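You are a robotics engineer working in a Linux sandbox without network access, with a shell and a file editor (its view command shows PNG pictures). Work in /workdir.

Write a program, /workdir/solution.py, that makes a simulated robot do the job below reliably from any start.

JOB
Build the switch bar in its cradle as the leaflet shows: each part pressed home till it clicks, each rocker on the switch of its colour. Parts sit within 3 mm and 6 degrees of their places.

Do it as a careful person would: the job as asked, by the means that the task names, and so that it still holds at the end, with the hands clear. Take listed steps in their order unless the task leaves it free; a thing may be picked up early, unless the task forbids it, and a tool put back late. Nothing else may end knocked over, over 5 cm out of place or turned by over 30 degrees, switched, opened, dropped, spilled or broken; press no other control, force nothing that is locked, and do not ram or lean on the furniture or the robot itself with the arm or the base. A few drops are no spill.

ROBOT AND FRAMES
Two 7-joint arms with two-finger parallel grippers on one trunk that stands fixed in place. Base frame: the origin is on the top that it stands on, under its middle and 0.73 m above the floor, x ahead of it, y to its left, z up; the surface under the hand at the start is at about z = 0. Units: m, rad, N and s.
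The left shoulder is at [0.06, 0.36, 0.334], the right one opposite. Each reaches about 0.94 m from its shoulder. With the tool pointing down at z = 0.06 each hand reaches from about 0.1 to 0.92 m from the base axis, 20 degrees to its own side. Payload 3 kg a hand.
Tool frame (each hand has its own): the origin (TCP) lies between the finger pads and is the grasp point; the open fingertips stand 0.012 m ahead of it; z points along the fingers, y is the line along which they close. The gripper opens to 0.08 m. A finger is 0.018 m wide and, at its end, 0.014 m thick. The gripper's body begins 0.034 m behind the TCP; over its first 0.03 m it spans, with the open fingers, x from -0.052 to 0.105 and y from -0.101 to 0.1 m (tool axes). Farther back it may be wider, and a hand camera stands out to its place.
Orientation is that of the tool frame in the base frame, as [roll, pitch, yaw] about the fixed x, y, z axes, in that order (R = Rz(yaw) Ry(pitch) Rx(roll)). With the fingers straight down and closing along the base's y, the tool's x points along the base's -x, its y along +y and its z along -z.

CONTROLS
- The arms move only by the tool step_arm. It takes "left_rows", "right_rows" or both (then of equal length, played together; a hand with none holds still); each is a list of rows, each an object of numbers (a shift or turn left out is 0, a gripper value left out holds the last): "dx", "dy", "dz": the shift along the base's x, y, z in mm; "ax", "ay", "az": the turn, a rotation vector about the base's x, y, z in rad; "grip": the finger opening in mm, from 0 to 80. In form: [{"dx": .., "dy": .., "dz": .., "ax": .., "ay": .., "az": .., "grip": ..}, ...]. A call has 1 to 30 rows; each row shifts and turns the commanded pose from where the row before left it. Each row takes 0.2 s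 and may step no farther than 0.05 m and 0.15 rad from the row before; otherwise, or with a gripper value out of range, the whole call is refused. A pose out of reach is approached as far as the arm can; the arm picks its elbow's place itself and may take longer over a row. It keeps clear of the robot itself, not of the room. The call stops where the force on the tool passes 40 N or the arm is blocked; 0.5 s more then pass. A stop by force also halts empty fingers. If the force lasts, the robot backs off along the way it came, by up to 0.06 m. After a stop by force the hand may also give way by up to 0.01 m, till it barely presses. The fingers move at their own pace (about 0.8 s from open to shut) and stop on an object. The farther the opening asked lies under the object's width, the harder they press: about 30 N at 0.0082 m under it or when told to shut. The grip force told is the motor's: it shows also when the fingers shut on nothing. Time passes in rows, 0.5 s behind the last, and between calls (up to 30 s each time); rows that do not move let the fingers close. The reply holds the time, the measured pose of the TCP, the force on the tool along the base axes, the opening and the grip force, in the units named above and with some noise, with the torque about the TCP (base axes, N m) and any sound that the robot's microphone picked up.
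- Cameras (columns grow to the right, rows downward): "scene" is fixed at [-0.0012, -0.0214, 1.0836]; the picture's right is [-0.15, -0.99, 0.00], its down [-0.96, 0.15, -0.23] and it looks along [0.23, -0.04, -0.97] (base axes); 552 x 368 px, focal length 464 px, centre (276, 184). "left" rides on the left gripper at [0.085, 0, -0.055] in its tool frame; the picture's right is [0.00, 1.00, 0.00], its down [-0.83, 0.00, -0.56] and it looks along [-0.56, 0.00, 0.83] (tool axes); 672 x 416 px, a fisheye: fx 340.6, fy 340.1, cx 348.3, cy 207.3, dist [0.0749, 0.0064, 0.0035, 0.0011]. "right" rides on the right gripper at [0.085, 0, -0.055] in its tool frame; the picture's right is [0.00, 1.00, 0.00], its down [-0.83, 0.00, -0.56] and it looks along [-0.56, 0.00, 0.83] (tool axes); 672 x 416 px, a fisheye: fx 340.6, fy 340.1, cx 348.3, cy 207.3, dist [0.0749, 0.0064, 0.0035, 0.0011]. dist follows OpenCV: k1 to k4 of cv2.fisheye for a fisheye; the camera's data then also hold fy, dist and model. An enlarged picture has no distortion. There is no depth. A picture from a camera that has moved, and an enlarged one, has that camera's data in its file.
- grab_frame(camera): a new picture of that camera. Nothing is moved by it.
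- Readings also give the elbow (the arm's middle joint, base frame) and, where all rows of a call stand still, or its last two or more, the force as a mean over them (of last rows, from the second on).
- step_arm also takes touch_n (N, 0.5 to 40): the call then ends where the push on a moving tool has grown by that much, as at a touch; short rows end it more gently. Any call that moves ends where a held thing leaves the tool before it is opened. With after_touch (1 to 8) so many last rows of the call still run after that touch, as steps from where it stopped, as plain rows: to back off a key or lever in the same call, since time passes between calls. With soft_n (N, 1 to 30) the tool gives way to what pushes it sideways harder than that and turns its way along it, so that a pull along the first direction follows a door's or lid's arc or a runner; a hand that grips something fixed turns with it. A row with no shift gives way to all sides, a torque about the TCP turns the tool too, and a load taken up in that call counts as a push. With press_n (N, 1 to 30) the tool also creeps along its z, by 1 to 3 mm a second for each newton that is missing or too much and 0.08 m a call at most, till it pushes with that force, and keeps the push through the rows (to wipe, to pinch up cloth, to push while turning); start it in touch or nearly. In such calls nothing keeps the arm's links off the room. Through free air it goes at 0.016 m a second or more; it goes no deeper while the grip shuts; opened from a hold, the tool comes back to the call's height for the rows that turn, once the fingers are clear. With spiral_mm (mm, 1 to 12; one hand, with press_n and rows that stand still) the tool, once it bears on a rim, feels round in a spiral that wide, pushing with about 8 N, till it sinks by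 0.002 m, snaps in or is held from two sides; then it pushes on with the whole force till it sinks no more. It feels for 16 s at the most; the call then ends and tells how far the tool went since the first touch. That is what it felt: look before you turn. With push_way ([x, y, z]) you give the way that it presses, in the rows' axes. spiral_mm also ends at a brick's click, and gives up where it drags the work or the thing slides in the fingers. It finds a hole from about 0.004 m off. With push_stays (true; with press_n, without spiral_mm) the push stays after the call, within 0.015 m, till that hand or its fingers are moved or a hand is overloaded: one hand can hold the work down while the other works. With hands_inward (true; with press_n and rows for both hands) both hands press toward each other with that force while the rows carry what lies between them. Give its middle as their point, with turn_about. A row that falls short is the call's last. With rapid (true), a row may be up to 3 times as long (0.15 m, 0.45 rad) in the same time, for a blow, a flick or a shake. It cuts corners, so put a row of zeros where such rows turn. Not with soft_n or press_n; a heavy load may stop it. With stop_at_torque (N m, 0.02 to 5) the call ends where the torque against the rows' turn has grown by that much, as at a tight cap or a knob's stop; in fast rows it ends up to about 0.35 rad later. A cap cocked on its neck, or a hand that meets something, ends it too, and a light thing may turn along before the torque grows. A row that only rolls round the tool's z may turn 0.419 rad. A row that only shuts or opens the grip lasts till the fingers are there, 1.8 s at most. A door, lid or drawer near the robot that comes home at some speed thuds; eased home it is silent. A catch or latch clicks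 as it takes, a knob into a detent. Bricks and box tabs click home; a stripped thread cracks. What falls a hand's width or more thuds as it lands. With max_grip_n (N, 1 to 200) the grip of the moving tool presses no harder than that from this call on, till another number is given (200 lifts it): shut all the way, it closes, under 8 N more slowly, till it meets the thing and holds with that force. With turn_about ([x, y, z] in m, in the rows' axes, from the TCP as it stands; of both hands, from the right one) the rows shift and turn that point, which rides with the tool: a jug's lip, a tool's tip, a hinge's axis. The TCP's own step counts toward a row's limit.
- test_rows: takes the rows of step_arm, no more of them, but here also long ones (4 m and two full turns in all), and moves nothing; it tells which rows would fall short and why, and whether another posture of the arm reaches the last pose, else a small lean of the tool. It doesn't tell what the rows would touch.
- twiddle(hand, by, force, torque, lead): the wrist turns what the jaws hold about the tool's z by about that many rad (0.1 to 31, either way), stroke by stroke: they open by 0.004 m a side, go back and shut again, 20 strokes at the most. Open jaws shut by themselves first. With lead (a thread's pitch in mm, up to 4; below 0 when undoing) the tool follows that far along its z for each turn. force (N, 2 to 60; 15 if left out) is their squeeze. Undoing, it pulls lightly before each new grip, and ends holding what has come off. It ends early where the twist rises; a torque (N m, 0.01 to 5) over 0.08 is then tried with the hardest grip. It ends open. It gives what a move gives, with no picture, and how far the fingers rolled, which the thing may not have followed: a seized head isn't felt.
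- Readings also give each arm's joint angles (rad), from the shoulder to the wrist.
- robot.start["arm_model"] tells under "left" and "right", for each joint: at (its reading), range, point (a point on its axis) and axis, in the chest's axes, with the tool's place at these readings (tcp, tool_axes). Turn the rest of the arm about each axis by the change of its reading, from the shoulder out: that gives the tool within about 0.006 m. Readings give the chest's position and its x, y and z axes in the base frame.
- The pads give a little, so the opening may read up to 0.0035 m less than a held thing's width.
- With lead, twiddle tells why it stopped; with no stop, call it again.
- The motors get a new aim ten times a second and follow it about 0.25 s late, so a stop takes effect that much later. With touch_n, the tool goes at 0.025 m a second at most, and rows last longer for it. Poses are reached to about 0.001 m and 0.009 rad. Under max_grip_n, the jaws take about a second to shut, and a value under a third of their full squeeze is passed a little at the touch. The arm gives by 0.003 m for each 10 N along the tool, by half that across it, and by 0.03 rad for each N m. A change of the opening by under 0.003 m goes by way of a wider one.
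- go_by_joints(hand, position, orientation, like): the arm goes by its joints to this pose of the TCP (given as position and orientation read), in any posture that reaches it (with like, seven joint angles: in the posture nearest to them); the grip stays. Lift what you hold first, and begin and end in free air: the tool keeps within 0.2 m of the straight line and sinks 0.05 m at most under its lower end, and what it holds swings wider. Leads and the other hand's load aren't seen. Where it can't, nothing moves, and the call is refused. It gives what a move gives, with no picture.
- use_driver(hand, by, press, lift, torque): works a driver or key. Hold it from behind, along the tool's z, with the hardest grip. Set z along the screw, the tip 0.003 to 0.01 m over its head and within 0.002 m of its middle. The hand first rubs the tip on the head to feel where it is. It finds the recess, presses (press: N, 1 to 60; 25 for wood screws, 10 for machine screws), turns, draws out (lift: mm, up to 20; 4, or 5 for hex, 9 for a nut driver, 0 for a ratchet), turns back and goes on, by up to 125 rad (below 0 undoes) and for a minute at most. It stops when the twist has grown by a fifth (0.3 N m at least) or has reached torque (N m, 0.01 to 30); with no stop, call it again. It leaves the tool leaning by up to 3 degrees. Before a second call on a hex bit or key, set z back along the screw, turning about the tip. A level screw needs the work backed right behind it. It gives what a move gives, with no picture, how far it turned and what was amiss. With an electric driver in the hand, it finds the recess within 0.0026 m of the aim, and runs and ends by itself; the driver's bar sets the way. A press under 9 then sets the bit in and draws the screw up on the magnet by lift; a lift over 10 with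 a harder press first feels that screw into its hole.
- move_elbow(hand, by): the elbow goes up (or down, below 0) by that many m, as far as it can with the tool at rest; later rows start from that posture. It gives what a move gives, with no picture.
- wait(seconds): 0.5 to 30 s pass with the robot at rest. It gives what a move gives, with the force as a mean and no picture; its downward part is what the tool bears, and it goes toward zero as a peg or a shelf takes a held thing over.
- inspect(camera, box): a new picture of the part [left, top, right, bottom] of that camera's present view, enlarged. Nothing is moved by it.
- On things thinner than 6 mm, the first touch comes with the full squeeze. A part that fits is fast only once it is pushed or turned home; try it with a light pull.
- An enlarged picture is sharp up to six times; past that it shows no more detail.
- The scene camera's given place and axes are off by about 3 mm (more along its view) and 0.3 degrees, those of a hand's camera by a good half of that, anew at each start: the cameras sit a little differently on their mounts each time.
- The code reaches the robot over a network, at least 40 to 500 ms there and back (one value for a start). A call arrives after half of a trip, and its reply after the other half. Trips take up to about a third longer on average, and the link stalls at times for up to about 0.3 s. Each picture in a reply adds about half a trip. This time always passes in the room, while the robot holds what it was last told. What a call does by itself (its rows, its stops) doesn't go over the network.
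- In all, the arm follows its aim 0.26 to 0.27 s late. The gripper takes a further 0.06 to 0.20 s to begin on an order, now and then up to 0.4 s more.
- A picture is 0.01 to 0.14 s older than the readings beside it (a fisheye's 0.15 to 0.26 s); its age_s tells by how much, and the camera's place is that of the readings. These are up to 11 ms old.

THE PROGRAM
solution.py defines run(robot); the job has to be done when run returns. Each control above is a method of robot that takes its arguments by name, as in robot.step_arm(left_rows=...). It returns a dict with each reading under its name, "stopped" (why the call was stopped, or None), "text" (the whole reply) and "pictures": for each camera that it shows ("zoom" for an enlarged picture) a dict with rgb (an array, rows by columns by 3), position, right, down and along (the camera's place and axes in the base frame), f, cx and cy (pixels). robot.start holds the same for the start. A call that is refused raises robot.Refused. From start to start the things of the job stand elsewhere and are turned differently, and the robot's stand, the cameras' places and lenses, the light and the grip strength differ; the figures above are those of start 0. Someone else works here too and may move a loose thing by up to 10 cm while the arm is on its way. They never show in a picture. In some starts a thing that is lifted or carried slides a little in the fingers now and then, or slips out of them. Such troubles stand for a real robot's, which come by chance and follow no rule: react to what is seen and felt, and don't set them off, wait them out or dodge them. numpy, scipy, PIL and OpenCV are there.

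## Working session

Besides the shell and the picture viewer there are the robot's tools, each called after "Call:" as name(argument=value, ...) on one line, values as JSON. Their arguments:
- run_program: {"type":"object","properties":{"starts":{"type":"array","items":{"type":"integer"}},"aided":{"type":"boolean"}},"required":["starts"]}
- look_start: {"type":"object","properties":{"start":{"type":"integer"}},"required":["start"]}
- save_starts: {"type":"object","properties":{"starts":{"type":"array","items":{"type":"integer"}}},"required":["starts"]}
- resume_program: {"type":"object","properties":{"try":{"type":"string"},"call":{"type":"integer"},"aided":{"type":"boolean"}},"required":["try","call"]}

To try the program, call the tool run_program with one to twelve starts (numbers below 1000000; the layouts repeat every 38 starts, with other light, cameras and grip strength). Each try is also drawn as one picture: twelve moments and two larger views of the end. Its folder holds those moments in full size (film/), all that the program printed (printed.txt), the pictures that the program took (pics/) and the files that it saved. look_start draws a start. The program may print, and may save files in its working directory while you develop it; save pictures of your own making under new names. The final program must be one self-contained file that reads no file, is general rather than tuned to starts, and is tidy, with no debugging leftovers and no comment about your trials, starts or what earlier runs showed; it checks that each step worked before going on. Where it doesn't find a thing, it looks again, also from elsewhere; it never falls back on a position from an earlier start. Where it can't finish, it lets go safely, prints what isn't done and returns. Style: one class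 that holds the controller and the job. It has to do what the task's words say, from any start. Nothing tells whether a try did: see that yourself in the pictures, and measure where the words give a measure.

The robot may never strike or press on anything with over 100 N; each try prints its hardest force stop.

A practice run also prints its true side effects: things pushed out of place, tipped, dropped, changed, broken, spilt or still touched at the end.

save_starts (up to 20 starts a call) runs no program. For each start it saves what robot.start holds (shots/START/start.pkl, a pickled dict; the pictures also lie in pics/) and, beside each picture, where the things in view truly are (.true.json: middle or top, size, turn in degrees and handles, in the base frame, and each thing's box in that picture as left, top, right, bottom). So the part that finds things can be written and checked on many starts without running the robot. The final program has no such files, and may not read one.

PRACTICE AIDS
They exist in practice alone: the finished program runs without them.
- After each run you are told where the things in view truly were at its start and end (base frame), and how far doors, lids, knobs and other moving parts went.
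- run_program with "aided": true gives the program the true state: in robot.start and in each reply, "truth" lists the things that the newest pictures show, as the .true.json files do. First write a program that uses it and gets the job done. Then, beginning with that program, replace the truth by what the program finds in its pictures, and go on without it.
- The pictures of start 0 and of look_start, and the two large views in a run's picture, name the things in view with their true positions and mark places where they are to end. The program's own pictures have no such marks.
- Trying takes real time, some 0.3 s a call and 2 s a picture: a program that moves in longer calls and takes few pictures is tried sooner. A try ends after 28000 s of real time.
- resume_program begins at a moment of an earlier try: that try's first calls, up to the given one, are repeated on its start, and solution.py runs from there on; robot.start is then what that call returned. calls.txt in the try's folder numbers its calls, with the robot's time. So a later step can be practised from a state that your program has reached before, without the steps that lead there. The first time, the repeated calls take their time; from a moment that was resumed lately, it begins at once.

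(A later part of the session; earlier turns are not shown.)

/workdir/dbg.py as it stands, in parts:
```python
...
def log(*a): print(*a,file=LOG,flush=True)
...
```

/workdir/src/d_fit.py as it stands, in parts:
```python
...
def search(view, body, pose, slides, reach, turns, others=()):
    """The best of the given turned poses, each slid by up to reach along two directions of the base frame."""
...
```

```bash
cd /workdir; for r in 026_start7:194 026_start8:143 031_start12:152 031_start13:148 032_start4:207 034_start23:146 034_start24:146 034_start36:172; do d=${r%:*}; n=${r#*:}; echo "--- $d"; sed -n "$((n-9)),$((n+4))p" runs/$d/log.txt | cut -c1-200; done
```

```text
--- 026_start7
 hover v73 True [1.  0.6 0.  0.  0.  0.1]
 take True w 27.4 [ 0.8  0.4  1.5 -0.1 -0.   0. ]
 grip v74 [-0.8  0.  -1.5  0.1 -0.   0. ] bias [ 0.6 -0.1 -0.5 -0.1 -0.6 -0. ]
 slid v75 [ 0.3 -0.  -0.3 -0.1  0.6  0. ] w 27.4
    {'touch_n': 5} 4 True [-0.4 -0.8 15.9  0.1 -0.1  0.1] F [-0.4, 0.3, 0.5] 
   ! 841.9 ['heard: snap']
    {'touch_n': 7} 20 False [ 1.  -0.6  0.5  0.1 -0.2  0.1] F [0.9, 0.0, -0.2] click
    {'press_n': 13} 4 True [ 0.7 -0.6  0.4  0.2 -0.2  0.1] F [0.6, -3.4, 13.0] click
 home True
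   ! 846.3 ['heard: pop']
 bar v76 [-0.12, -0.02, -0.05] 0.78
== knob t 851.2
 plan t=851.2 right seats=True cost 0 pitch 0 roll 0 w20 open 32 at [ 419.3 -135.5    0. ] tests 2 cpu 2
 hover v77 True [ 1.5 -0.4  0.   0.   0.   0. ]
--- 026_start8
 hover v58 True [ 0.9 -1.3  0.   0.   0.   0. ]
 take True w 57.4 [-0.1 -0.4  1.3 -0.1  0.2 -0.3]
 grip v59 [-0.2 -0.  -1.2  0.1 -0.3 -0.3] bias [ 0.2  0.1 -0.4  0.   0.4 -0.3]
 slid v60 [-0.   0.   0.  -0.  -0.1 -0. ] w 57.4
    {'touch_n': 5} 6 True [-0.1  0.5 15.4 -0.1 -0.   0. ] F [0.2, 0.3, 0.3] 
    {'touch_n': 10} 20 False [ 0.2  0.3  1.  -0.1 -0.   0. ] F [1.3, 0.2, 2.2] 
   ! 541.2 ['heard: snap']
    {'press_n': 13} 4 True [ 0.4  0.2  0.3  0.1 -0.1  0. ] F [-1.2, -3.8, 14.3] click
 home True
   ! 543.5 ['heard: pop']
 bar v61 [-0.8, -0.01, 0.17] 0.69
== lens t 547.3
 plan t=547.3 right seats=True cost 0 pitch 0 roll 0 w16 open 28 at [ 409.2 -136.3    0. ] tests 2 cpu 1
 hover v62 True [ 1.9  0.6 -0.   0.   0.   0. ]
--- 031_start12
 hover v58 True [ 0.6 -1.2  0.   0.   0.   0.1]
 take True w 56.8 [-0.2 -0.1  1.8  0.2  0.3 -0.2]
 grip v59 [-0.3  0.1 -1.8 -0.2 -0.2 -0.1] bias [ 0.1  0.1 -0.6 -0.2 -0.   0.1] agree 0.94
 slid v60 [ 0.1  0.   0.1  0.   0.  -0. ] w 56.8
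    {'touch_n': 5} 6 True [-0.1  0.1 14.8  0.1 -0.2  0.2] F [0.0, 0.3, -0.4] 
    {'touch_n': 10} 20 False [-1.1 -0.2  1.4  0.2 -0.   0.1] F [-0.2, 0.3, 0.6] 
   ! 560.4 ['heard: snap']
    {'press_n': 13} 4 True [-1.4 -0.3  0.8  0.1  0.1  0.1] F [-1.3, 2.4, 12.1] click
 home True
   ! 562.7 ['heard: pop']
 bar v61 [0.65, 0.6, -0.08] 0.65
== lens t 566.8
 plan t=566.8 left seats=True cost 0 strain 0 pitch 0 roll 0 w16 open 28 at [105.6 -66.4   0. ] tests 0 cpu 2
 hover v62 True [-1.1 -0.4  0.   0.   0.  -0. ]
--- 031_start13
 slid v61 [-0.  -0.  -0.1 -0.1 -0.1 -0. ] w 57.1
    {'touch_n': 5} 4 True [-1.5 -0.9 16.4  0.1 -0.1 -0. ] F [-0.9, -0.5, -1.5] 
    {'touch_n': 10} 20 False [-0.4 -0.1  1.6  0.1 -0.1 -0. ] F [0.2, 0.1, 2.5] 
   ! 488.4 ['the left tool went since the first touch: [0.0002, 0.0014, -0.0002]', 'stopped in row 3 (left hand): it sank and bears again, or is held from two sides; the commanded pose is now the meas
    {'press_n': 10, 'spiral_mm': 3} 3 False [ 1.1  0.6  1.1  1.3  0.2 -0.4] F [-0.5, -0.3, -0.2] 
  ## EVENT spiral
   ! 489.9 ['heard: snap']
    {'press_n': 13} 4 True [ 0.8  0.3  0.6  1.2  0.1 -0.4] F [-1.7, 1.1, 12.4] click
 home True
   ! 492.0 ['heard: pop']
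 bar v62 [-0.15, 0.53, -0.04] 0.69
== lens t 495.7
 plan t=495.7 left seats=True cost 1 strain 0 pitch -8 roll 0 w16 open 28 at [ 226.9 -271.3    0. ] tests 0 cpu 3
   elbow 472 -> 521 (526) 2s [0.965, 0.726, 0.342, 1.833, -0.152, 0.593, -1.271]
--- 032_start4
 hover v83 True [-0.1 -0.7  0.   0.   0.   0.4]
 take True w 27.6 [-0.3 -0.2  1.5 -0.   0.1 -0.2]
 grip v84 [ 0.6  0.1 -1.5  0.  -0.1  0. ] bias [ 0.5 -0.  -0.4 -0.1 -1.   0. ] agree 0.91
 slid v85 [-0.2 -0.  -0.   0.   2.1  0. ] w 27.6
    {'touch_n': 5} 4 True [-0.5  0.1 16.2  0.1  0.2 -0.1] F [-0.3, -0.6, 0.7] 
    {'touch_n': 7} 20 False [ 1.  -0.8  1.   0.1  0.3 -0.1] F [0.8, -0.1, 2.3] 
   ! 752.4 ['heard: snap']
    {'press_n': 13} 4 True [ 0.8 -0.5  0.3  0.1 -0.1 -0.1] F [-3.5, 3.4, 10.9] click
 home True
   ! 754.0 ['heard: pop']
 bar v86 [0.09, 0.84, 0.13] 0.74
== knob t 757.6
 plan t=757.6 left seats=True cost 1 strain 1 pitch -8 roll 0 w20 open 32 at [ 193.6 -256.7    0. ] tests 0 cpu 2
   elbow 503 -> 530 (538) 1s [1.011, 0.677, 0.335, 1.932, -0.173, 0.499, -0.939]
--- 034_start23
   ! 500.3 ['the right tool went since the first touch: [0.0, -0.0001, 0.0004]', 'stopped in row 3 (right hand): it sank and bears again, or is held from two sides; the commanded pose is now the measu
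    {'press_n': 10, 'spiral_mm': 3} 3 False [ 1.  -0.1  1.9 -0.4  0.  -0. ] F [-2.0, 0.1, 0.9] 
  ## EVENT spiral
 slid v60 [-0.   0.  -0.   0.3 -0.   0. ] w 57.0
    {'touch_n': 5} 3 True [-1.2 -0.6 15.8 -0.   0.2 -0.1] F [-1.4, -0.3, -1.2] 
   ! 507.5 ['heard: snap']
    {'touch_n': 10} 20 False [ 0.8 -0.1  1.2 -0.1 -0.  -0.1] F [-0.5, -1.8, 0.6] click
    {'press_n': 13} 4 True [ 0.8 -0.   0.9 -0.5 -0.  -0.2] F [-3.5, -6.2, 13.5] click
 home True
   ! 511.1 ['heard: pop']
 bar v61 [-0.99, 0.59, 0.16] 0.61
== lens t 514.8
 plan t=514.8 right seats=True cost 0 strain 0 pitch 0 roll 0 w16 open 28 at [ 387.5 -199.3    0. ] tests 0 cpu 1
 hover v62 True [0.9 1.4 0.  0.  0.  0. ]
--- 034_start24
 hover v57 True [ 1.  -1.6  0.   0.   0.   0. ]
 take True w 57.1 [-0.2  0.5  1.   0.1 -0.  -0.1]
 grip v58 [ 0.7 -0.5 -1.  -0.1 -0.  -0.1] bias [ 0.  -0.7 -0.2  0.6  0.1 -1.1] agree 0.92
 slid v59 [ 0.   0.  -0.1  0.3  0.   0. ] w 57.1
    {'touch_n': 5} 6 True [ 0.6 -0.8 14.9  0.1 -0.2  0.3] F [0.6, 0.7, 0.3] 
    {'touch_n': 10} 20 False [-0.2  0.6  1.5 -0.2 -0.7 -0.1] F [-2.7, 1.2, 2.0] 
   ! 510.4 ['heard: snap']
    {'press_n': 13} 4 True [ 0.2  0.7  0.4 -0.2 -0.2 -0.4] F [-4.1, -2.7, 12.4] click
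 home True
   ! 512.5 ['heard: pop']
 bar v60 [0.1, 1.02, 0.12] 0.59
== lens t 516.1
 plan t=516.1 right seats=True cost 0 strain 0 pitch 0 roll 0 w16 open 28 at [403.4 220.2   0. ] tests 0 cpu 1
 hover v61 True [0.6 0.3 0.  0.  0.  0. ]
--- 034_start36
 hover v70 True [ 0.5 -0.3  0.   0.   0.  -0.3]
 take True w 57.0 [-0.5  0.5  1.4 -0.1 -0.   0.2]
 grip v71 [ 0.4 -0.5 -1.4  0.1  0.1  0.2] bias [ 0.2  0.2 -1.4  0.5 -0.  -0.5] agree 0.69
 slid v72 [ 0.8  0.  -0.   0.1 -0.1 -0. ] w 57.0
    {'touch_n': 5} 6 True [-0.2 -0.4 15.9  0.1  0.1 -0.1] F [0.1, 0.3, -1.5] 
   ! 831.2 ['heard: snap']
    {'touch_n': 10} 20 False [ 0.6  0.2  1.   0.  -0.  -0.1] F [-1.0, -1.6, -0.1] click
    {'press_n': 13} 4 True [ 0.6  0.2  0.9  0.  -0.  -0.1] F [-1.7, -5.0, 10.3] click
 home True
   ! 835.0 ['heard: pop']
 bar v73 [0.31, 0.52, -0.24] 0.53
  ## EVENT seat0.53
== lens t 838.9
 plan t=838.9 right seats=True cost 0 strain 0 pitch 0 roll 0 w16 open 28 at [154.5  27.1   0. ] tests 0 cpu 1
```

```bash
cd /workdir; sed -n 272,281p runs/034_start24/calls.txt | cut -c1-400; echo; sed -n 358,367p runs/034_start36/calls.txt | cut -c1-400; cat > t23.py <<'E'
import glob,re,collections
import numpy as np
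rows=collections.defaultdict(list)
for f in sorted(glob.glob('runs/0[23]*/log.txt')):
    L=open(f).read().split('\n'); now=None
    for i,l in enumerate(L):
        if l.startswith('== '): now=l[3:l.index(' t ')]
        m=re.search(r"\{'press_n': 13\} 4 \w+ \[(.*?)\] F \[(.*?)\] (click)?",l)
        if m and m.group(3):
            p=[float(x) for x in m.group(1).split()]; F=[float(x) for x in m.group(2).split(',')]
            pop=any('pop' in x for x in L[i:i+4])
            rows[now].append(p+F+[pop])
for k,v in rows.items():
    v=np.array(v); print(k,len(v),'pops',v[:,-1].sum(),'z mean %.2f sd %.2f'%(v[:,2].mean(),v[:,2].std()),'|Fy| %.1f |Fx| %.1f'%(abs(v[:,7]).mean(),abs(v[:,6]).mean()))
for k in('face plate','blue rocker'):
    v=np.array(rows[k]); print(k); np.set_printoptions(suppress=True,linewidth=200,precision=1); print(v[np.argsort(v[:,2])][:,[0,1,2,6,7,8,9]])
E
python t23.py
```

```text
272 503.6 s step_arm
273 503.6 s inspect
274 505.6 s step_arm
275 509.1 s step_arm
276 510.4 s step_arm
277 512.5 s step_arm
278 514.7 s step_arm
279 516.1 s step_arm
280 516.1 s inspect
281 517.4 s test_rows

358 822.2 s test_rows
359 824.9 s step_arm
360 825.2 s inspect
361 827.4 s step_arm
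362 831.2 s step_arm
363 832.8 s step_arm
364 835.0 s step_arm
365 837.3 s step_arm
366 838.9 s step_arm
367 839.1 s inspectTraceback (most recent call last):
  File "/workdir/t23.py", line 7, in <module>
    if l.startswith('== '): now=l[3:l.index(' t ')]
                                    ~~~~~~~^^^^^^^
ValueError: substring not found
```

```bash
cd /workdir; sed -i "s/now=l\[3:l.index(' t ')\]/now=l[3:].split(' t ')[0]/" t23.py; python t23.py
```

```text
red strip 43 pops 0.0 z mean -0.10 sd 0.31 |Fy| 2.3 |Fx| 1.8
blue strip 42 pops 0.0 z mean -0.10 sd 0.32 |Fy| 2.4 |Fx| 1.8
grid 41 pops 0.0 z mean -0.32 sd 0.36 |Fy| 2.5 |Fx| 2.4
pilot 38 pops 0.0 z mean -0.07 sd 0.34 |Fy| 3.1 |Fx| 1.5
red switch 41 pops 0.0 z mean -0.04 sd 0.24 |Fy| 3.0 |Fx| 1.4
blue switch 41 pops 0.0 z mean -0.09 sd 0.23 |Fy| 3.1 |Fx| 1.6
dimmer 39 pops 0.0 z mean -0.07 sd 0.25 |Fy| 2.9 |Fx| 1.9
first outlet 40 pops 0.0 z mean -0.12 sd 0.27 |Fy| 2.8 |Fx| 1.6
second outlet 41 pops 0.0 z mean -0.15 sd 0.31 |Fy| 3.0 |Fx| 1.5
face plate 41 pops 6.0 z mean 0.15 sd 0.31 |Fy| 3.3 |Fx| 2.5
lens 37 pops 0.0 z mean -0.15 sd 0.35 |Fy| 3.0 |Fx| 2.2
red rocker 39 pops 0.0 z mean 0.06 sd 0.35 |Fy| 3.4 |Fx| 2.1
blue rocker 37 pops 2.0 z mean 0.04 sd 0.36 |Fy| 3.4 |Fx| 2.3
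knob 37 pops 0.0 z mean -0.29 sd 0.24 |Fy| 2.8 |Fx| 2.4
face plate
[[-0.8  0.2 -0.8 -3.4  4.  11.2  0. ]
 [-0.3 -0.2 -0.5 -0.5 -1.5 13.   0. ]
 [-0.3 -0.1 -0.1 -2.3  4.  11.9  0. ]
 [ 0.5  0.2 -0.1 -1.9 -0.8  9.8  0. ]
 [-0.4  0.9 -0.1 -2.1  4.6 13.4  0. ]
 [-1.1  0.4 -0.1 -3.2 -7.8 11.7  0. ]
 [ 0.6 -0.6 -0.  -3.6 -0.8 10.8  0. ]
 [ 0.5 -0.4  0.  -4.1  2.9 12.1  0. ]
 [ 0.4 -0.5 -0.  -1.4 -1.1 12.4  0. ]
 [-0.   0.1  0.  -2.1 -3.2 12.8  0. ]
 [-0.7  0.2 -0.  -1.8  5.4 12.4  0. ]
 [ 0.   0.3 -0.  -0.7  2.  12.8  0. ]
 [-0.3 -0.1  0.  -3.9 -2.  12.5  0. ]
 [ 0.2  0.2 -0.  -3.2  1.7 11.   0. ]
 [-0.2  0.6  0.  -3.1 -2.4 12.7  0. ]
 [ 0.4 -0.4 -0.  -5.7 -4.3 11.6  0. ]
 [ 0.2  0.6 -0.  -0.6 -3.7 10.8  0. ]
 [ 0.8  0.7  0.  -6.9 -7.8 14.9  0. ]
 [ 0.4  0.1  0.1 -2.   3.2 12.4  0. ]
 [ 0.1  0.7  0.1 -4.9  4.1 12.1  0. ]
 [-0.8  0.1  0.1 -1.   1.6 12.5  0. ]
 [-0.1  0.9  0.1 -1.7  5.7 13.1  0. ]
 [-0.2  0.8  0.2 -0.7 -2.  12.1  0. ]
 [ 0.   0.1  0.2 -2.2  6.5 12.1  0. ]
 [-0.6 -0.2  0.2 -3.2  3.4 12.2  0. ]
 [-0.4  0.1  0.2 -1.4  4.1 12.1  0. ]
 [-0.1  0.   0.2 -1.1 -3.1 13.7  0. ]
 [-0.2  0.4  0.2 -4.3 -0.5  7.7  0. ]
 [ 0.1  0.4  0.2 -0.8 -0.9  9.5  0. ]
 [ 0.   0.   0.3 -2.6 -3.9 13.9  0. ]
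 [ 0.4  0.2  0.3 -1.2 -3.8 14.3  1. ]
 [-0.   0.9  0.3 -0.2  0.   9.1  0. ]
 [-0.7  0.3  0.3 -5.  -4.8 11.3  0. ]
 [-0.4  0.3  0.3 -1.2  3.3 12.1  0. ]
 [ 0.2  0.7  0.4 -4.1 -2.7 12.4  1. ]
 [ 0.3  0.2  0.4 -2.4 -5.  12.1  0. ]
 [-0.  -0.   0.5 -3.8 -2.1 12.7  0. ]
 [ 0.8  0.3  0.6 -1.7  1.1 12.4  1. ]
 [-1.4 -0.3  0.8 -1.3  2.4 12.1  1. ]
 [ 0.8 -0.   0.9 -3.5 -6.2 13.5  1. ]
 [ 0.6  0.2  0.9 -1.7 -5.  10.3  1. ]]
blue rocker
[[ 0.6 -0.3 -0.7 -3.5  2.7 13.2  0. ]
 [-1.  -0.2 -0.5 -6.4  8.6 13.   0. ]
 [ 0.   0.4 -0.4 -2.2 -1.   9.4  0. ]
 [-0.3 -0.9 -0.4  1.1 -4.8 12.7  0. ]
 [ 0.2 -0.1 -0.3 -2.  -3.9 14.2  0. ]
 [ 0.2  0.1 -0.3 -2.6 -2.6 12.1  0. ]
 [ 0.5  0.3 -0.3 -1.5  0.4 11.6  0. ]
 [-0.  -0.4 -0.2 -2.8  4.7 13.1  0. ]
 [-0.8 -0.4 -0.2 -2.8  3.7 12.9  0. ]
 [-0.2  0.1 -0.2 -4.9 -0.8  9.3  0. ]
 [ 0.3 -0.1 -0.2 -1.  -2.5 14.4  0. ]
 [ 0.1  0.1 -0.2 -3.   2.1 11.3  0. ]
 [-0.9  0.3 -0.1 -2.6  4.5 13.   0. ]
 [ 0.1  0.1 -0.1 -1.6 -1.7  6.   0. ]
 [-0.1  0.6 -0.1 -1.5  3.6 13.   0. ]
 [-0.8 -0.3 -0.  -2.3  2.2 14.8  0. ]
 [ 0.7  0.1 -0.   1.1  5.8 11.7  0. ]
 [ 0.2 -0.2 -0.  -2.   2.2 13.7  0. ]
 [ 0.2 -0.5  0.  -0.3 -3.4 12.8  0. ]
 [ 0.4 -0.6 -0.  -3.1 -1.4 14.4  0. ]
 [ 0.3  0.3  0.1 -3.1 -4.8 12.9  0. ]
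 [ 0.4 -0.3  0.1 -3.2  2.9 12.3  0. ]
 [ 0.3  0.3  0.1 -2.2  7.4 11.7  0. ]
 [-0.5  0.3  0.1 -0.7 -1.6 11.7  0. ]
 [ 1.1 -0.8  0.2 -3.2 -6.1 12.3  0. ]
 [ 0.2  0.   0.2  0.   2.  10.8  0. ]
 [ 0.3 -0.3  0.2 -3.2  7.  13.6  0. ]
 [ 0.7  0.5  0.3 -3.   1.9 10.1  0. ]
 [ 0.8 -0.5  0.3 -3.5  3.4 10.9  1. ]
 [-1.3 -0.4  0.3 -1.4 -0.6 10.9  0. ]
 [-0.2 -0.4  0.3 -0.5  2.6 10.7  0. ]
 [ 0.7 -0.6  0.4  0.6 -3.4 13.   1. ]
 [-0.2  0.7  0.4 -3.  -1.5 11.9  0. ]
 [-0.3 -0.1  0.4 -0.8 -6.6 13.3  0. ]
 [-0.1  0.1  0.5 -2.  -1.5  8.6  0. ]
 [-0.2  0.1  0.5 -1.8 -2.2  9.5  0. ]
 [-1.2 -0.1  1.3 -3.3 -7.7 11.9  0. ]]
```

```bash
cd /workdir; grep -n "plan t=4[89]\|plan t=50" runs/034_start24/log.txt | tail -2; cat > x1.py <<'E'
import numpy as np
def run(robot):
    hand='right'
    def show(tag,r):
        print(tag, r['time_s'], np.round(np.array(r[hand+'_position'])*1000,1), r[hand+'_orientation'], r[hand+'_wrist_force'], r[hand+'_wrist_torque'], r[hand+'_width'], [l for l in r['text'].split('\n') if 'heard' in l or 'stopped' in l])
    def truth():
        r=robot.grab_frame(camera='scene'); t=r.get('truth') or []; t=t['things'] if isinstance(t,dict) else t
        for x in t:
            if 'plate' in x['name'] or 'grid' in x['name']: print('   truth',{k:v for k,v in x.items() if k!='box'})
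    show('start',robot.start)
    r=robot.step_arm(right_rows=[{}]*4,press_n=13,push_way=[0,0,-1]); show('press',r); print(r['text'])
    for i in range(3): show('wait',robot.wait(seconds=0.5))
    truth()
    show('open',robot.step_arm(right_rows=[{'grip':67.0},{}]))
    truth()
    show('up',robot.step_arm(right_rows=[{'dz':5},{'dz':20},{}]))
    truth()
E
cp x1.py solution.py
```

```text
136: plan t=486.2 right seats=True cost 3 strain 0 pitch 0 roll 0 w58 open 80 at [ 483.9 -106.1   10. ] tests 0 cpu 0
```

Call:
resume_program(try="034_start24", call=275, aided=true)

```text
start 24: the program ran to its end; ended at 514 s after 9 calls; force stops 0; side effects: none; picture: runs/035_start24/film.png
truly, at the start (base frame, m): grey back box middle [0.158, -0.108, 0.013], turned -110.0 degrees; red terminal strip middle [0.377, -0.134, 0.008], turned 123.0 degrees; blue terminal strip middle [0.392, 0.035, 0.008], turned -82.0 degrees; black grid middle [0.487, 0.115, 0.015], turned -90.0 degrees; black pilot module middle [0.247, 0.247, 0.014], turned -23.0 degrees; red switch module middle [0.21, 0.339, 0.013], turned 118.0 degrees; blue switch module middle [0.393, 0.144, 0.013], turned -40.0 degrees; grey dimmer module middle [0.158, 0.046, 0.014], turned -138.0 degrees; white outlet module middle [0.182, 0.166, 0.011], turned -68.0 degrees; white outlet module middle [0.264, -0.058, 0.011], turned -176.0 degrees; white face plate middle [0.485, -0.105, 0.015], turned -90.0 degrees; orange lens middle [0.404, 0.221, 0.007], turned -122.0 degrees; red rocker middle [0.255, -0.131, 0.006], turned -23.0 degrees; blue rocker middle [0.309, -0.081, 0.006], turned 145.0 degrees; cream dimmer knob middle [0.413, -0.063, 0.008], turned 128.0 degrees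; switch bar leaflet middle [0.639, 0.106, 0.133], turned -90.0 degrees
truly, at the end (base frame, m): grey back box middle [0.296, 0.09, 0.021], turned -90.0 degrees; red terminal strip middle [0.296, 0.13, 0.019], turned 90.0 degrees; blue terminal strip middle [0.296, 0.05, 0.019], turned -90.0 degrees; black grid middle [0.296, 0.09, 0.034], turned -90.0 degrees; black pilot module middle [0.296, 0.15, 0.043], turned -90.0 degrees; red switch module middle [0.296, 0.126, 0.042], turned 90.0 degrees; blue switch module middle [0.296, 0.102, 0.042], turned -90.0 degrees; grey dimmer module middle [0.296, 0.078, 0.043], turned 89.0 degrees; white outlet module middle [0.296, 0.03, 0.04], turned -90.0 degrees; white outlet module middle [0.296, 0.054, 0.04], turned -90.0 degrees; white face plate middle [0.296, 0.09, 0.044], turned -90.0 degrees; orange lens middle [0.404, 0.221, 0.007], turned -122.0 degrees; red rocker middle [0.255, -0.131, 0.006], turned -23.0 degrees; blue rocker middle [0.309, -0.081, 0.006], turned 145.0 degrees; cream dimmer knob middle [0.413, -0.063, 0.008], turned 128.0 degrees; frame rest middle [0.486, 0.005, 0.005], turned -90.0 degrees
ow lies on the row's line, as far along as the tool got"]
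press 507.0 [294.8  91.3  50.1] [-2.988, 0.002, -1.564] [-6.2, -4.6, 11.6] [-0.08, 0.12, -0.05] 0.0571 []
time_s: 507.0
left_position: [0.3309, 0.6016, 0.3586]
left_orientation: [-3.14, -0.003, -2.442]
left_wrist_force: [-0.2, -0.2, 0.3]
left_mean force: [0.13, 0.07, 0.16]
left_wrist_torque: [0.0, 0.01, 0.02]
left_width: 0.0799
left_finger_force: 0.0
left_joint angles: [-0.41, -0.623, -0.281, 2.571, -0.173, 1.185, 0.126]
left_elbow: [-0.0597, 0.3343, 0.6386]
right_position: [0.2948, 0.0913, 0.0501]
right_orientation: [-2.988, 0.002, -1.564]
right_wrist_force: [-6.2, -4.6, 11.6]
right_mean force: [-6.64, -3.58, 12.23]
right_wrist_torque: [-0.08, 0.12, -0.05]
right_width: 0.0571
right_finger_force: 44.6
right_joint angles: [1.316, 0.435, -0.208, 2.386, -0.194, 0.265, -0.262]
right_elbow: [0.128, -0.1634, 0.5875]
right joints allow a turn about the tool's z of: [3.142, -4.014]
chest position: [0.0001, -0.0001, 0.334]
chest axes: [[1.0, 0.0, 0.0001], [0.0, 1.0, 0.0], [-0.0001, 0.0, 1.0]]
wait 508.0 [294.8  91.4  50.1] [-2.988, 0.002, -1.564] [-5.8, -3.8, 13.0] [-0.04, 0.08, -0.05] 0.0571 []
wait 509.1 [294.7  91.4  50.1] [-2.988, 0.002, -1.564] [-7.2, -3.9, 13.1] [-0.07, 0.12, -0.06] 0.0571 []
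wait 510.2 [294.7  91.5  50.1] [-2.988, 0.002, -1.564] [-6.7, -3.8, 12.8] [-0.1, 0.15, -0.08] 0.0571 []
   truth {'name': 'black grid', 'centre': [0.296, 0.09, 0.034], 'size': [0.174, 0.05, 0.009], 'yaw': -90.0, 'tilt': 0, 'foot_top_z': [0.029, 0.038]}
   truth {'name': 'white face plate', 'centre': [0.296, 0.09, 0.043], 'size': [0.178, 0.058, 0.009], 'yaw': -90.0, 'tilt': 0, 'foot_top_z': [0.038, 0.047]}
open 512.7 [294.9  91.3  51.2] [-2.986, 0.002, -1.564] [-0.7, 0.2, 1.0] [0.08, 0.02, -0.02] 0.0669 ['heard: pop']
   truth {'name': 'black grid', 'centre': [0.296, 0.09, 0.034], 'size': [0.174, 0.05, 0.009], 'yaw': -90.0, 'tilt': 0, 'foot_top_z': [0.029, 0.038]}
   truth {'name': 'white face plate', 'centre': [0.296, 0.09, 0.044], 'size': [0.178, 0.058, 0.009], 'yaw': -90.0, 'tilt': 0, 'foot_top_z': [0.039, 0.048]}
up 514.0 [296.3  89.2  70.4] [-2.986, 0.002, -1.564] [0.3, 0.0, 0.7] [-0.03, 0.02, -0.01] 0.0669 []
   truth {'name': 'black grid', 'centre': [0.296, 0.09, 0.034], 'size': [0.174, 0.05, 0.009], 'yaw': -90.0, 'tilt': 0, 'foot_top_z': [0.029, 0.038]}
   truth {'name': 'white face plate', 'centre': [0.296, 0.09, 0.044], 'size': [0.178, 0.058, 0.009], 'yaw': -90.0, 'tilt': 0, 'foot_top_z': [0.039, 0.048]}
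```

```bash
cd /workdir; grep -ho "heard: [^']*" runs/*/log.txt | sort | uniq -c; python - <<'E'
s=open('x1.py').read()
a=s.index("    r=robot.step_arm(right_rows=[{}]*4")
s=s[:a]+'''    r=robot.step_arm(right_rows=[{}]*4,press_n=13,push_way=[0,0,-1]); show('press',r)
    show('dz',robot.step_arm(right_rows=[{'dz':-2.5},{}]))
    show('open',robot.step_arm(right_rows=[{'grip':67.0},{}]))
    truth()
    show('shut',robot.step_arm(right_rows=[{'grip':0},{}]))
    for i in range(8):
        show('up',robot.step_arm(right_rows=[{'dz':.6},{},{},{}]))
    truth()
    r=robot.step_arm(right_rows=[{}]*6,press_n=13,push_way=[0,0,-1]); show('press',r)
    show('open',robot.step_arm(right_rows=[{'dz':-2.5},{'grip':67.0},{}]))
    truth()
    show('up',robot.step_arm(right_rows=[{'dz':5},{'dz':20},{}]))
    truth()
'''
s=s.replace("r[hand+'_orientation'], ","").replace("r[hand+'_wrist_torque'], ","").replace("[l for","[l[:40] for").replace(" or 'grid' in x['name']","")
open('solution.py','w').write(s)
E
```

```text
      8 heard: pop
    557 heard: snap
```

Call:
resume_program(try="034_start24", call=275, aided=true)

```text
start 24: the program ran to its end; ended at 528 s after 19 calls; force stops 0; side effects: none; picture: runs/036_start24/film.png
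truly, at the start (base frame, m): grey back box middle [0.158, -0.108, 0.013], turned -110.0 degrees; red terminal strip middle [0.377, -0.134, 0.008], turned 123.0 degrees; blue terminal strip middle [0.392, 0.035, 0.008], turned -82.0 degrees; black grid middle [0.487, 0.115, 0.015], turned -90.0 degrees; black pilot module middle [0.247, 0.247, 0.014], turned -23.0 degrees; red switch module middle [0.21, 0.339, 0.013], turned 118.0 degrees; blue switch module middle [0.393, 0.144, 0.013], turned -40.0 degrees; grey dimmer module middle [0.158, 0.046, 0.014], turned -138.0 degrees; white outlet module middle [0.182, 0.166, 0.011], turned -68.0 degrees; white outlet module middle [0.264, -0.058, 0.011], turned -176.0 degrees; white face plate middle [0.485, -0.105, 0.015], turned -90.0 degrees; orange lens middle [0.404, 0.221, 0.007], turned -122.0 degrees; red rocker middle [0.255, -0.131, 0.006], turned -23.0 degrees; blue rocker middle [0.309, -0.081, 0.006], turned 145.0 degrees; cream dimmer knob middle [0.413, -0.063, 0.008], turned 128.0 degrees; switch bar leaflet middle [0.639, 0.106, 0.133], turned -90.0 degrees
truly, at the end (base frame, m): grey back box middle [0.295, 0.09, 0.021], turned -90.0 degrees; black grid middle [0.295, 0.09, 0.034], turned -90.0 degrees; black pilot module middle [0.296, 0.15, 0.043], turned -90.0 degrees; red switch module middle [0.295, 0.126, 0.042], turned 90.0 degrees; blue switch module middle [0.295, 0.102, 0.042], turned -90.0 degrees; grey dimmer module middle [0.295, 0.078, 0.043], turned 89.0 degrees; white outlet module middle [0.295, 0.03, 0.04], turned -90.0 degrees; white outlet module middle [0.296, 0.054, 0.04], turned -90.0 degrees; white face plate middle [0.295, 0.09, 0.043], turned -90.0 degrees; orange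 lens middle [0.404, 0.221, 0.007], turned -122.0 degrees; red rocker middle [0.255, -0.131, 0.006], turned -23.0 degrees; blue rocker middle [0.309, -0.081, 0.006], turned 145.0 degrees; cream dimmer knob middle [0.413, -0.063, 0.008], turned 128.0 degrees; frame rest middle [0.486, 0.005, 0.005], turned -90.0 degrees; brass lamp shell middle [0.33, 0.395, 0.013], turned -90.0 degrees; brass lamp shell middle [0.255, 0.395, 0.013], turned -90.0 degrees
start 505.6 [294.9  91.1  50.4] [-2.0, 0.9, -0.6] 0.0571 ['heard: snap', 'stopped in row 14 (right hand): the forc']
press 507.0 [294.8  91.3  50.1] [-6.2, -4.6, 11.6] 0.0571 []
dz 508.0 [294.7  91.4  50.1] [-7.8, -3.8, 17.4] 0.0571 []
open 510.6 [295.2  91.3  51.1] [0.1, 1.3, 0.2] 0.0673 ['heard: pop']
   truth {'name': 'white face plate', 'centre': [0.296, 0.089, 0.044], 'size': [0.178, 0.058, 0.009], 'yaw': -90.0, 'tilt': 0, 'foot_top_z': [0.039, 0.048]}
shut 512.4 [295.   91.3  51. ] [0.0, 0.5, -0.4] 0.0572 []
up 513.8 [294.9  91.2  50. ] [-5.5, -3.2, 15.8] 0.0572 ['heard: snap']
up 515.2 [294.9  91.4  50. ] [-5.0, -5.0, 16.3] 0.0572 []
up 516.5 [294.9  91.5  50. ] [-4.5, -1.3, 12.2] 0.0572 []
up 517.9 [294.9  91.5  50. ] [-3.8, -1.6, 11.4] 0.0572 []
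up 519.3 [294.9  91.5  50. ] [-4.2, 1.0, 9.7] 0.0572 []
up 520.7 [294.9  91.5  50. ] [-3.4, 0.7, 9.3] 0.0572 []
up 522.1 [294.8  91.4  50. ] [-3.5, 1.5, 7.3] 0.0572 []
up 523.5 [294.8  91.4  50. ] [-3.6, 2.1, 4.7] 0.0572 []
   truth {'name': 'white face plate', 'centre': [0.296, 0.09, 0.043], 'size': [0.178, 0.058, 0.009], 'yaw': -90.0, 'tilt': 0, 'foot_top_z': [0.038, 0.048]}
press 525.4 [294.9  91.4  50. ] [-6.7, -2.2, 12.5] 0.0572 []
open 526.8 [296.8  90.5  41.9] [1.6, -0.5, 0.2] 0.0672 []
   truth {'name': 'white face plate', 'centre': [0.295, 0.09, 0.043], 'size': [0.178, 0.058, 0.009], 'yaw': -90.0, 'tilt': 0, 'foot_top_z': [0.038, 0.047]}
up 528.1 [295.7  90.9  68.6] [0.3, -0.4, -0.6] 0.0672 []
   truth {'name': 'white face plate', 'centre': [0.295, 0.09, 0.043], 'size': [0.178, 0.058, 0.009], 'yaw': -90.0, 'tilt': 0, 'foot_top_z': [0.038, 0.047]}
```

```bash
cd /workdir; python - <<'E'
s=open('x1.py').read()
a=s.index("    r=robot.step_arm(right_rows=[{}]*4")
s=s[:a]+'''    for i in range(4):
        r=robot.step_arm(right_rows=[{}]*4,press_n=13,push_way=[0,0,-1]); show('press',r)
        ease=max(0.1,(r['right_wrist_force'][2]-5)/2.5)
        r=robot.step_arm(right_rows=[{'dz':ease},{'grip':67.0},{}]); show('open %.1f'%ease,r)
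        truth()
        show('up',robot.step_arm(right_rows=[{'dz':50.1-r['right_position'][2]*1000+.3*i,'dx':.4},{}]))
        show('shut',robot.step_arm(right_rows=[{'grip':0},{}]))
    for i in range(8):
        show('up',robot.step_arm(right_rows=[{'dz':.6},{},{},{}]))
    truth()
'''
s=s.replace("r[hand+'_orientation'], ","").replace("r[hand+'_wrist_torque'], ","").replace("[l for","[l[:40] for").replace(" or 'grid' in x['name']","").replace("{k:v for k,v in x.items() if k!='box'}","x['foot_top_z']")
open('solution.py','w').write(s)
E
```

```text
(no output)
```

Call:
resume_program(try="034_start24", call=275, aided=true)

```text
start 24: the program ran to its end; ended at 540 s after 29 calls; force stops 0; side effects: sb case is still touched; sb plate is still touched; picture: runs/037_start24/film.png
truly, at the start (base frame, m): grey back box middle [0.158, -0.108, 0.013], turned -110.0 degrees; red terminal strip middle [0.377, -0.134, 0.008], turned 123.0 degrees; blue terminal strip middle [0.392, 0.035, 0.008], turned -82.0 degrees; black grid middle [0.487, 0.115, 0.015], turned -90.0 degrees; black pilot module middle [0.247, 0.247, 0.014], turned -23.0 degrees; red switch module middle [0.21, 0.339, 0.013], turned 118.0 degrees; blue switch module middle [0.393, 0.144, 0.013], turned -40.0 degrees; grey dimmer module middle [0.158, 0.046, 0.014], turned -138.0 degrees; white outlet module middle [0.182, 0.166, 0.011], turned -68.0 degrees; white outlet module middle [0.264, -0.058, 0.011], turned -176.0 degrees; white face plate middle [0.485, -0.105, 0.015], turned -90.0 degrees; orange lens middle [0.404, 0.221, 0.007], turned -122.0 degrees; red rocker middle [0.255, -0.131, 0.006], turned -23.0 degrees; blue rocker middle [0.309, -0.081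, 0.006], turned 145.0 degrees; cream dimmer knob middle [0.413, -0.063, 0.008], turned 128.0 degrees; switch bar leaflet middle [0.639, 0.106, 0.133], turned -90.0 degrees
truly, at the end (base frame, m): grey back box middle [0.296, 0.09, 0.024], turned -90.0 degrees; black grid middle [0.296, 0.09, 0.036], turned -90.0 degrees; black pilot module middle [0.296, 0.151, 0.045], turned -90.0 degrees; red switch module middle [0.296, 0.127, 0.044], turned 90.0 degrees; blue switch module middle [0.296, 0.103, 0.045], turned -90.0 degrees; grey dimmer module middle [0.296, 0.079, 0.046], turned 90.0 degrees; white outlet module middle [0.296, 0.031, 0.043], turned -90.0 degrees; white outlet module middle [0.296, 0.055, 0.043], turned -90.0 degrees; white face plate middle [0.296, 0.091, 0.045], turned -90.0 degrees; orange lens middle [0.404, 0.221, 0.007], turned -122.0 degrees; red rocker middle [0.255, -0.131, 0.006], turned -23.0 degrees; blue rocker middle [0.309, -0.081, 0.006], turned 145.0 degrees; cream dimmer knob middle [0.413, -0.063, 0.008], turned 128.0 degrees; frame rest middle [0.486, 0.005, 0.005], turned -90.0 degrees; brass lamp shell middle [0.33, 0.395, 0.013], turned -90.0 degrees; brass lamp shell middle [0.255, 0.395, 0.013], turned -90.0 degrees
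start 505.6 [294.9  91.1  50.4] [-2.0, 0.9, -0.6] 0.0571 ['heard: snap', 'stopped in row 14 (right hand): the forc']
press 507.0 [294.8  91.3  50.1] [-6.2, -4.6, 11.6] 0.0571 []
open 2.6 508.9 [297.1  90.3  48.6] [0.4, 0.4, 0.2] 0.0669 ['heard: pop']
   truth [0.039, 0.048]
up 510.0 [297.3  90.3  49.6] [-0.1, 0.3, 0.1] 0.0669 []
shut 511.7 [295.3  90.7  49.1] [-4.5, -2.0, -0.6] 0.0574 []
press 513.1 [294.7  90.9  47.8] [-8.1, -4.8, 11.7] 0.0574 ['heard: snap']
open 2.7 514.5 [296.8  90.5  46.4] [0.5, 0.0, 0.4] 0.0673 []
   truth [0.038, 0.047]
up 515.6 [297.2  90.9  50.1] [-0.1, 0.0, 0.9] 0.0673 []
shut 517.0 [294.7  91.3  49.4] [-6.3, -0.5, 1.1] 0.0573 []
press 518.4 [294.7  91.4  49.2] [-9.0, -3.9, 13.2] 0.0573 []
open 3.3 519.9 [296.6  90.4  47.4] [-0.1, 0.8, 0.5] 0.0671 []
   truth [0.038, 0.047]
up 521.0 [297.3  90.9  50.7] [-1.2, 0.7, -0.3] 0.0671 []
shut 522.7 [294.7  90.5  50.5] [-6.6, 0.2, -0.5] 0.0572 []
press 524.1 [294.4  90.6  50. ] [-9.7, -4.1, 14.2] 0.0572 []
open 3.7 525.5 [298.1  90.6  48.9] [-0.3, 0.3, 0.5] 0.067 []
   truth [0.038, 0.047]
up 526.6 [298.1  90.7  51.1] [-0.5, 0.7, 0.2] 0.067 []
shut 528.3 [294.5  90.1  50.6] [-7.3, -0.5, 1.0] 0.0575 []
up 529.7 [294.5  90.1  50.7] [-7.8, -1.2, -0.1] 0.0575 []
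up 531.1 [294.6  90.1  50.8] [-8.5, -0.2, -1.7] 0.0575 []
up 532.5 [294.6  90.1  50.8] [-8.0, -1.1, -2.9] 0.0575 []
up 533.9 [294.7  90.4  51.3] [-8.2, -0.8, -3.5] 0.0575 []
up 535.3 [294.7  90.3  51.7] [-7.0, 0.0, -4.4] 0.0575 []
up 536.6 [294.5  90.3  52.2] [-7.2, 0.3, -3.0] 0.0575 []
up 538.0 [294.6  90.2  52.7] [-6.6, 0.0, -5.2] 0.0575 []
up 539.4 [294.6  90.2  53.1] [-8.3, 0.0, -3.6] 0.0575 []
   truth [0.04, 0.05]
```

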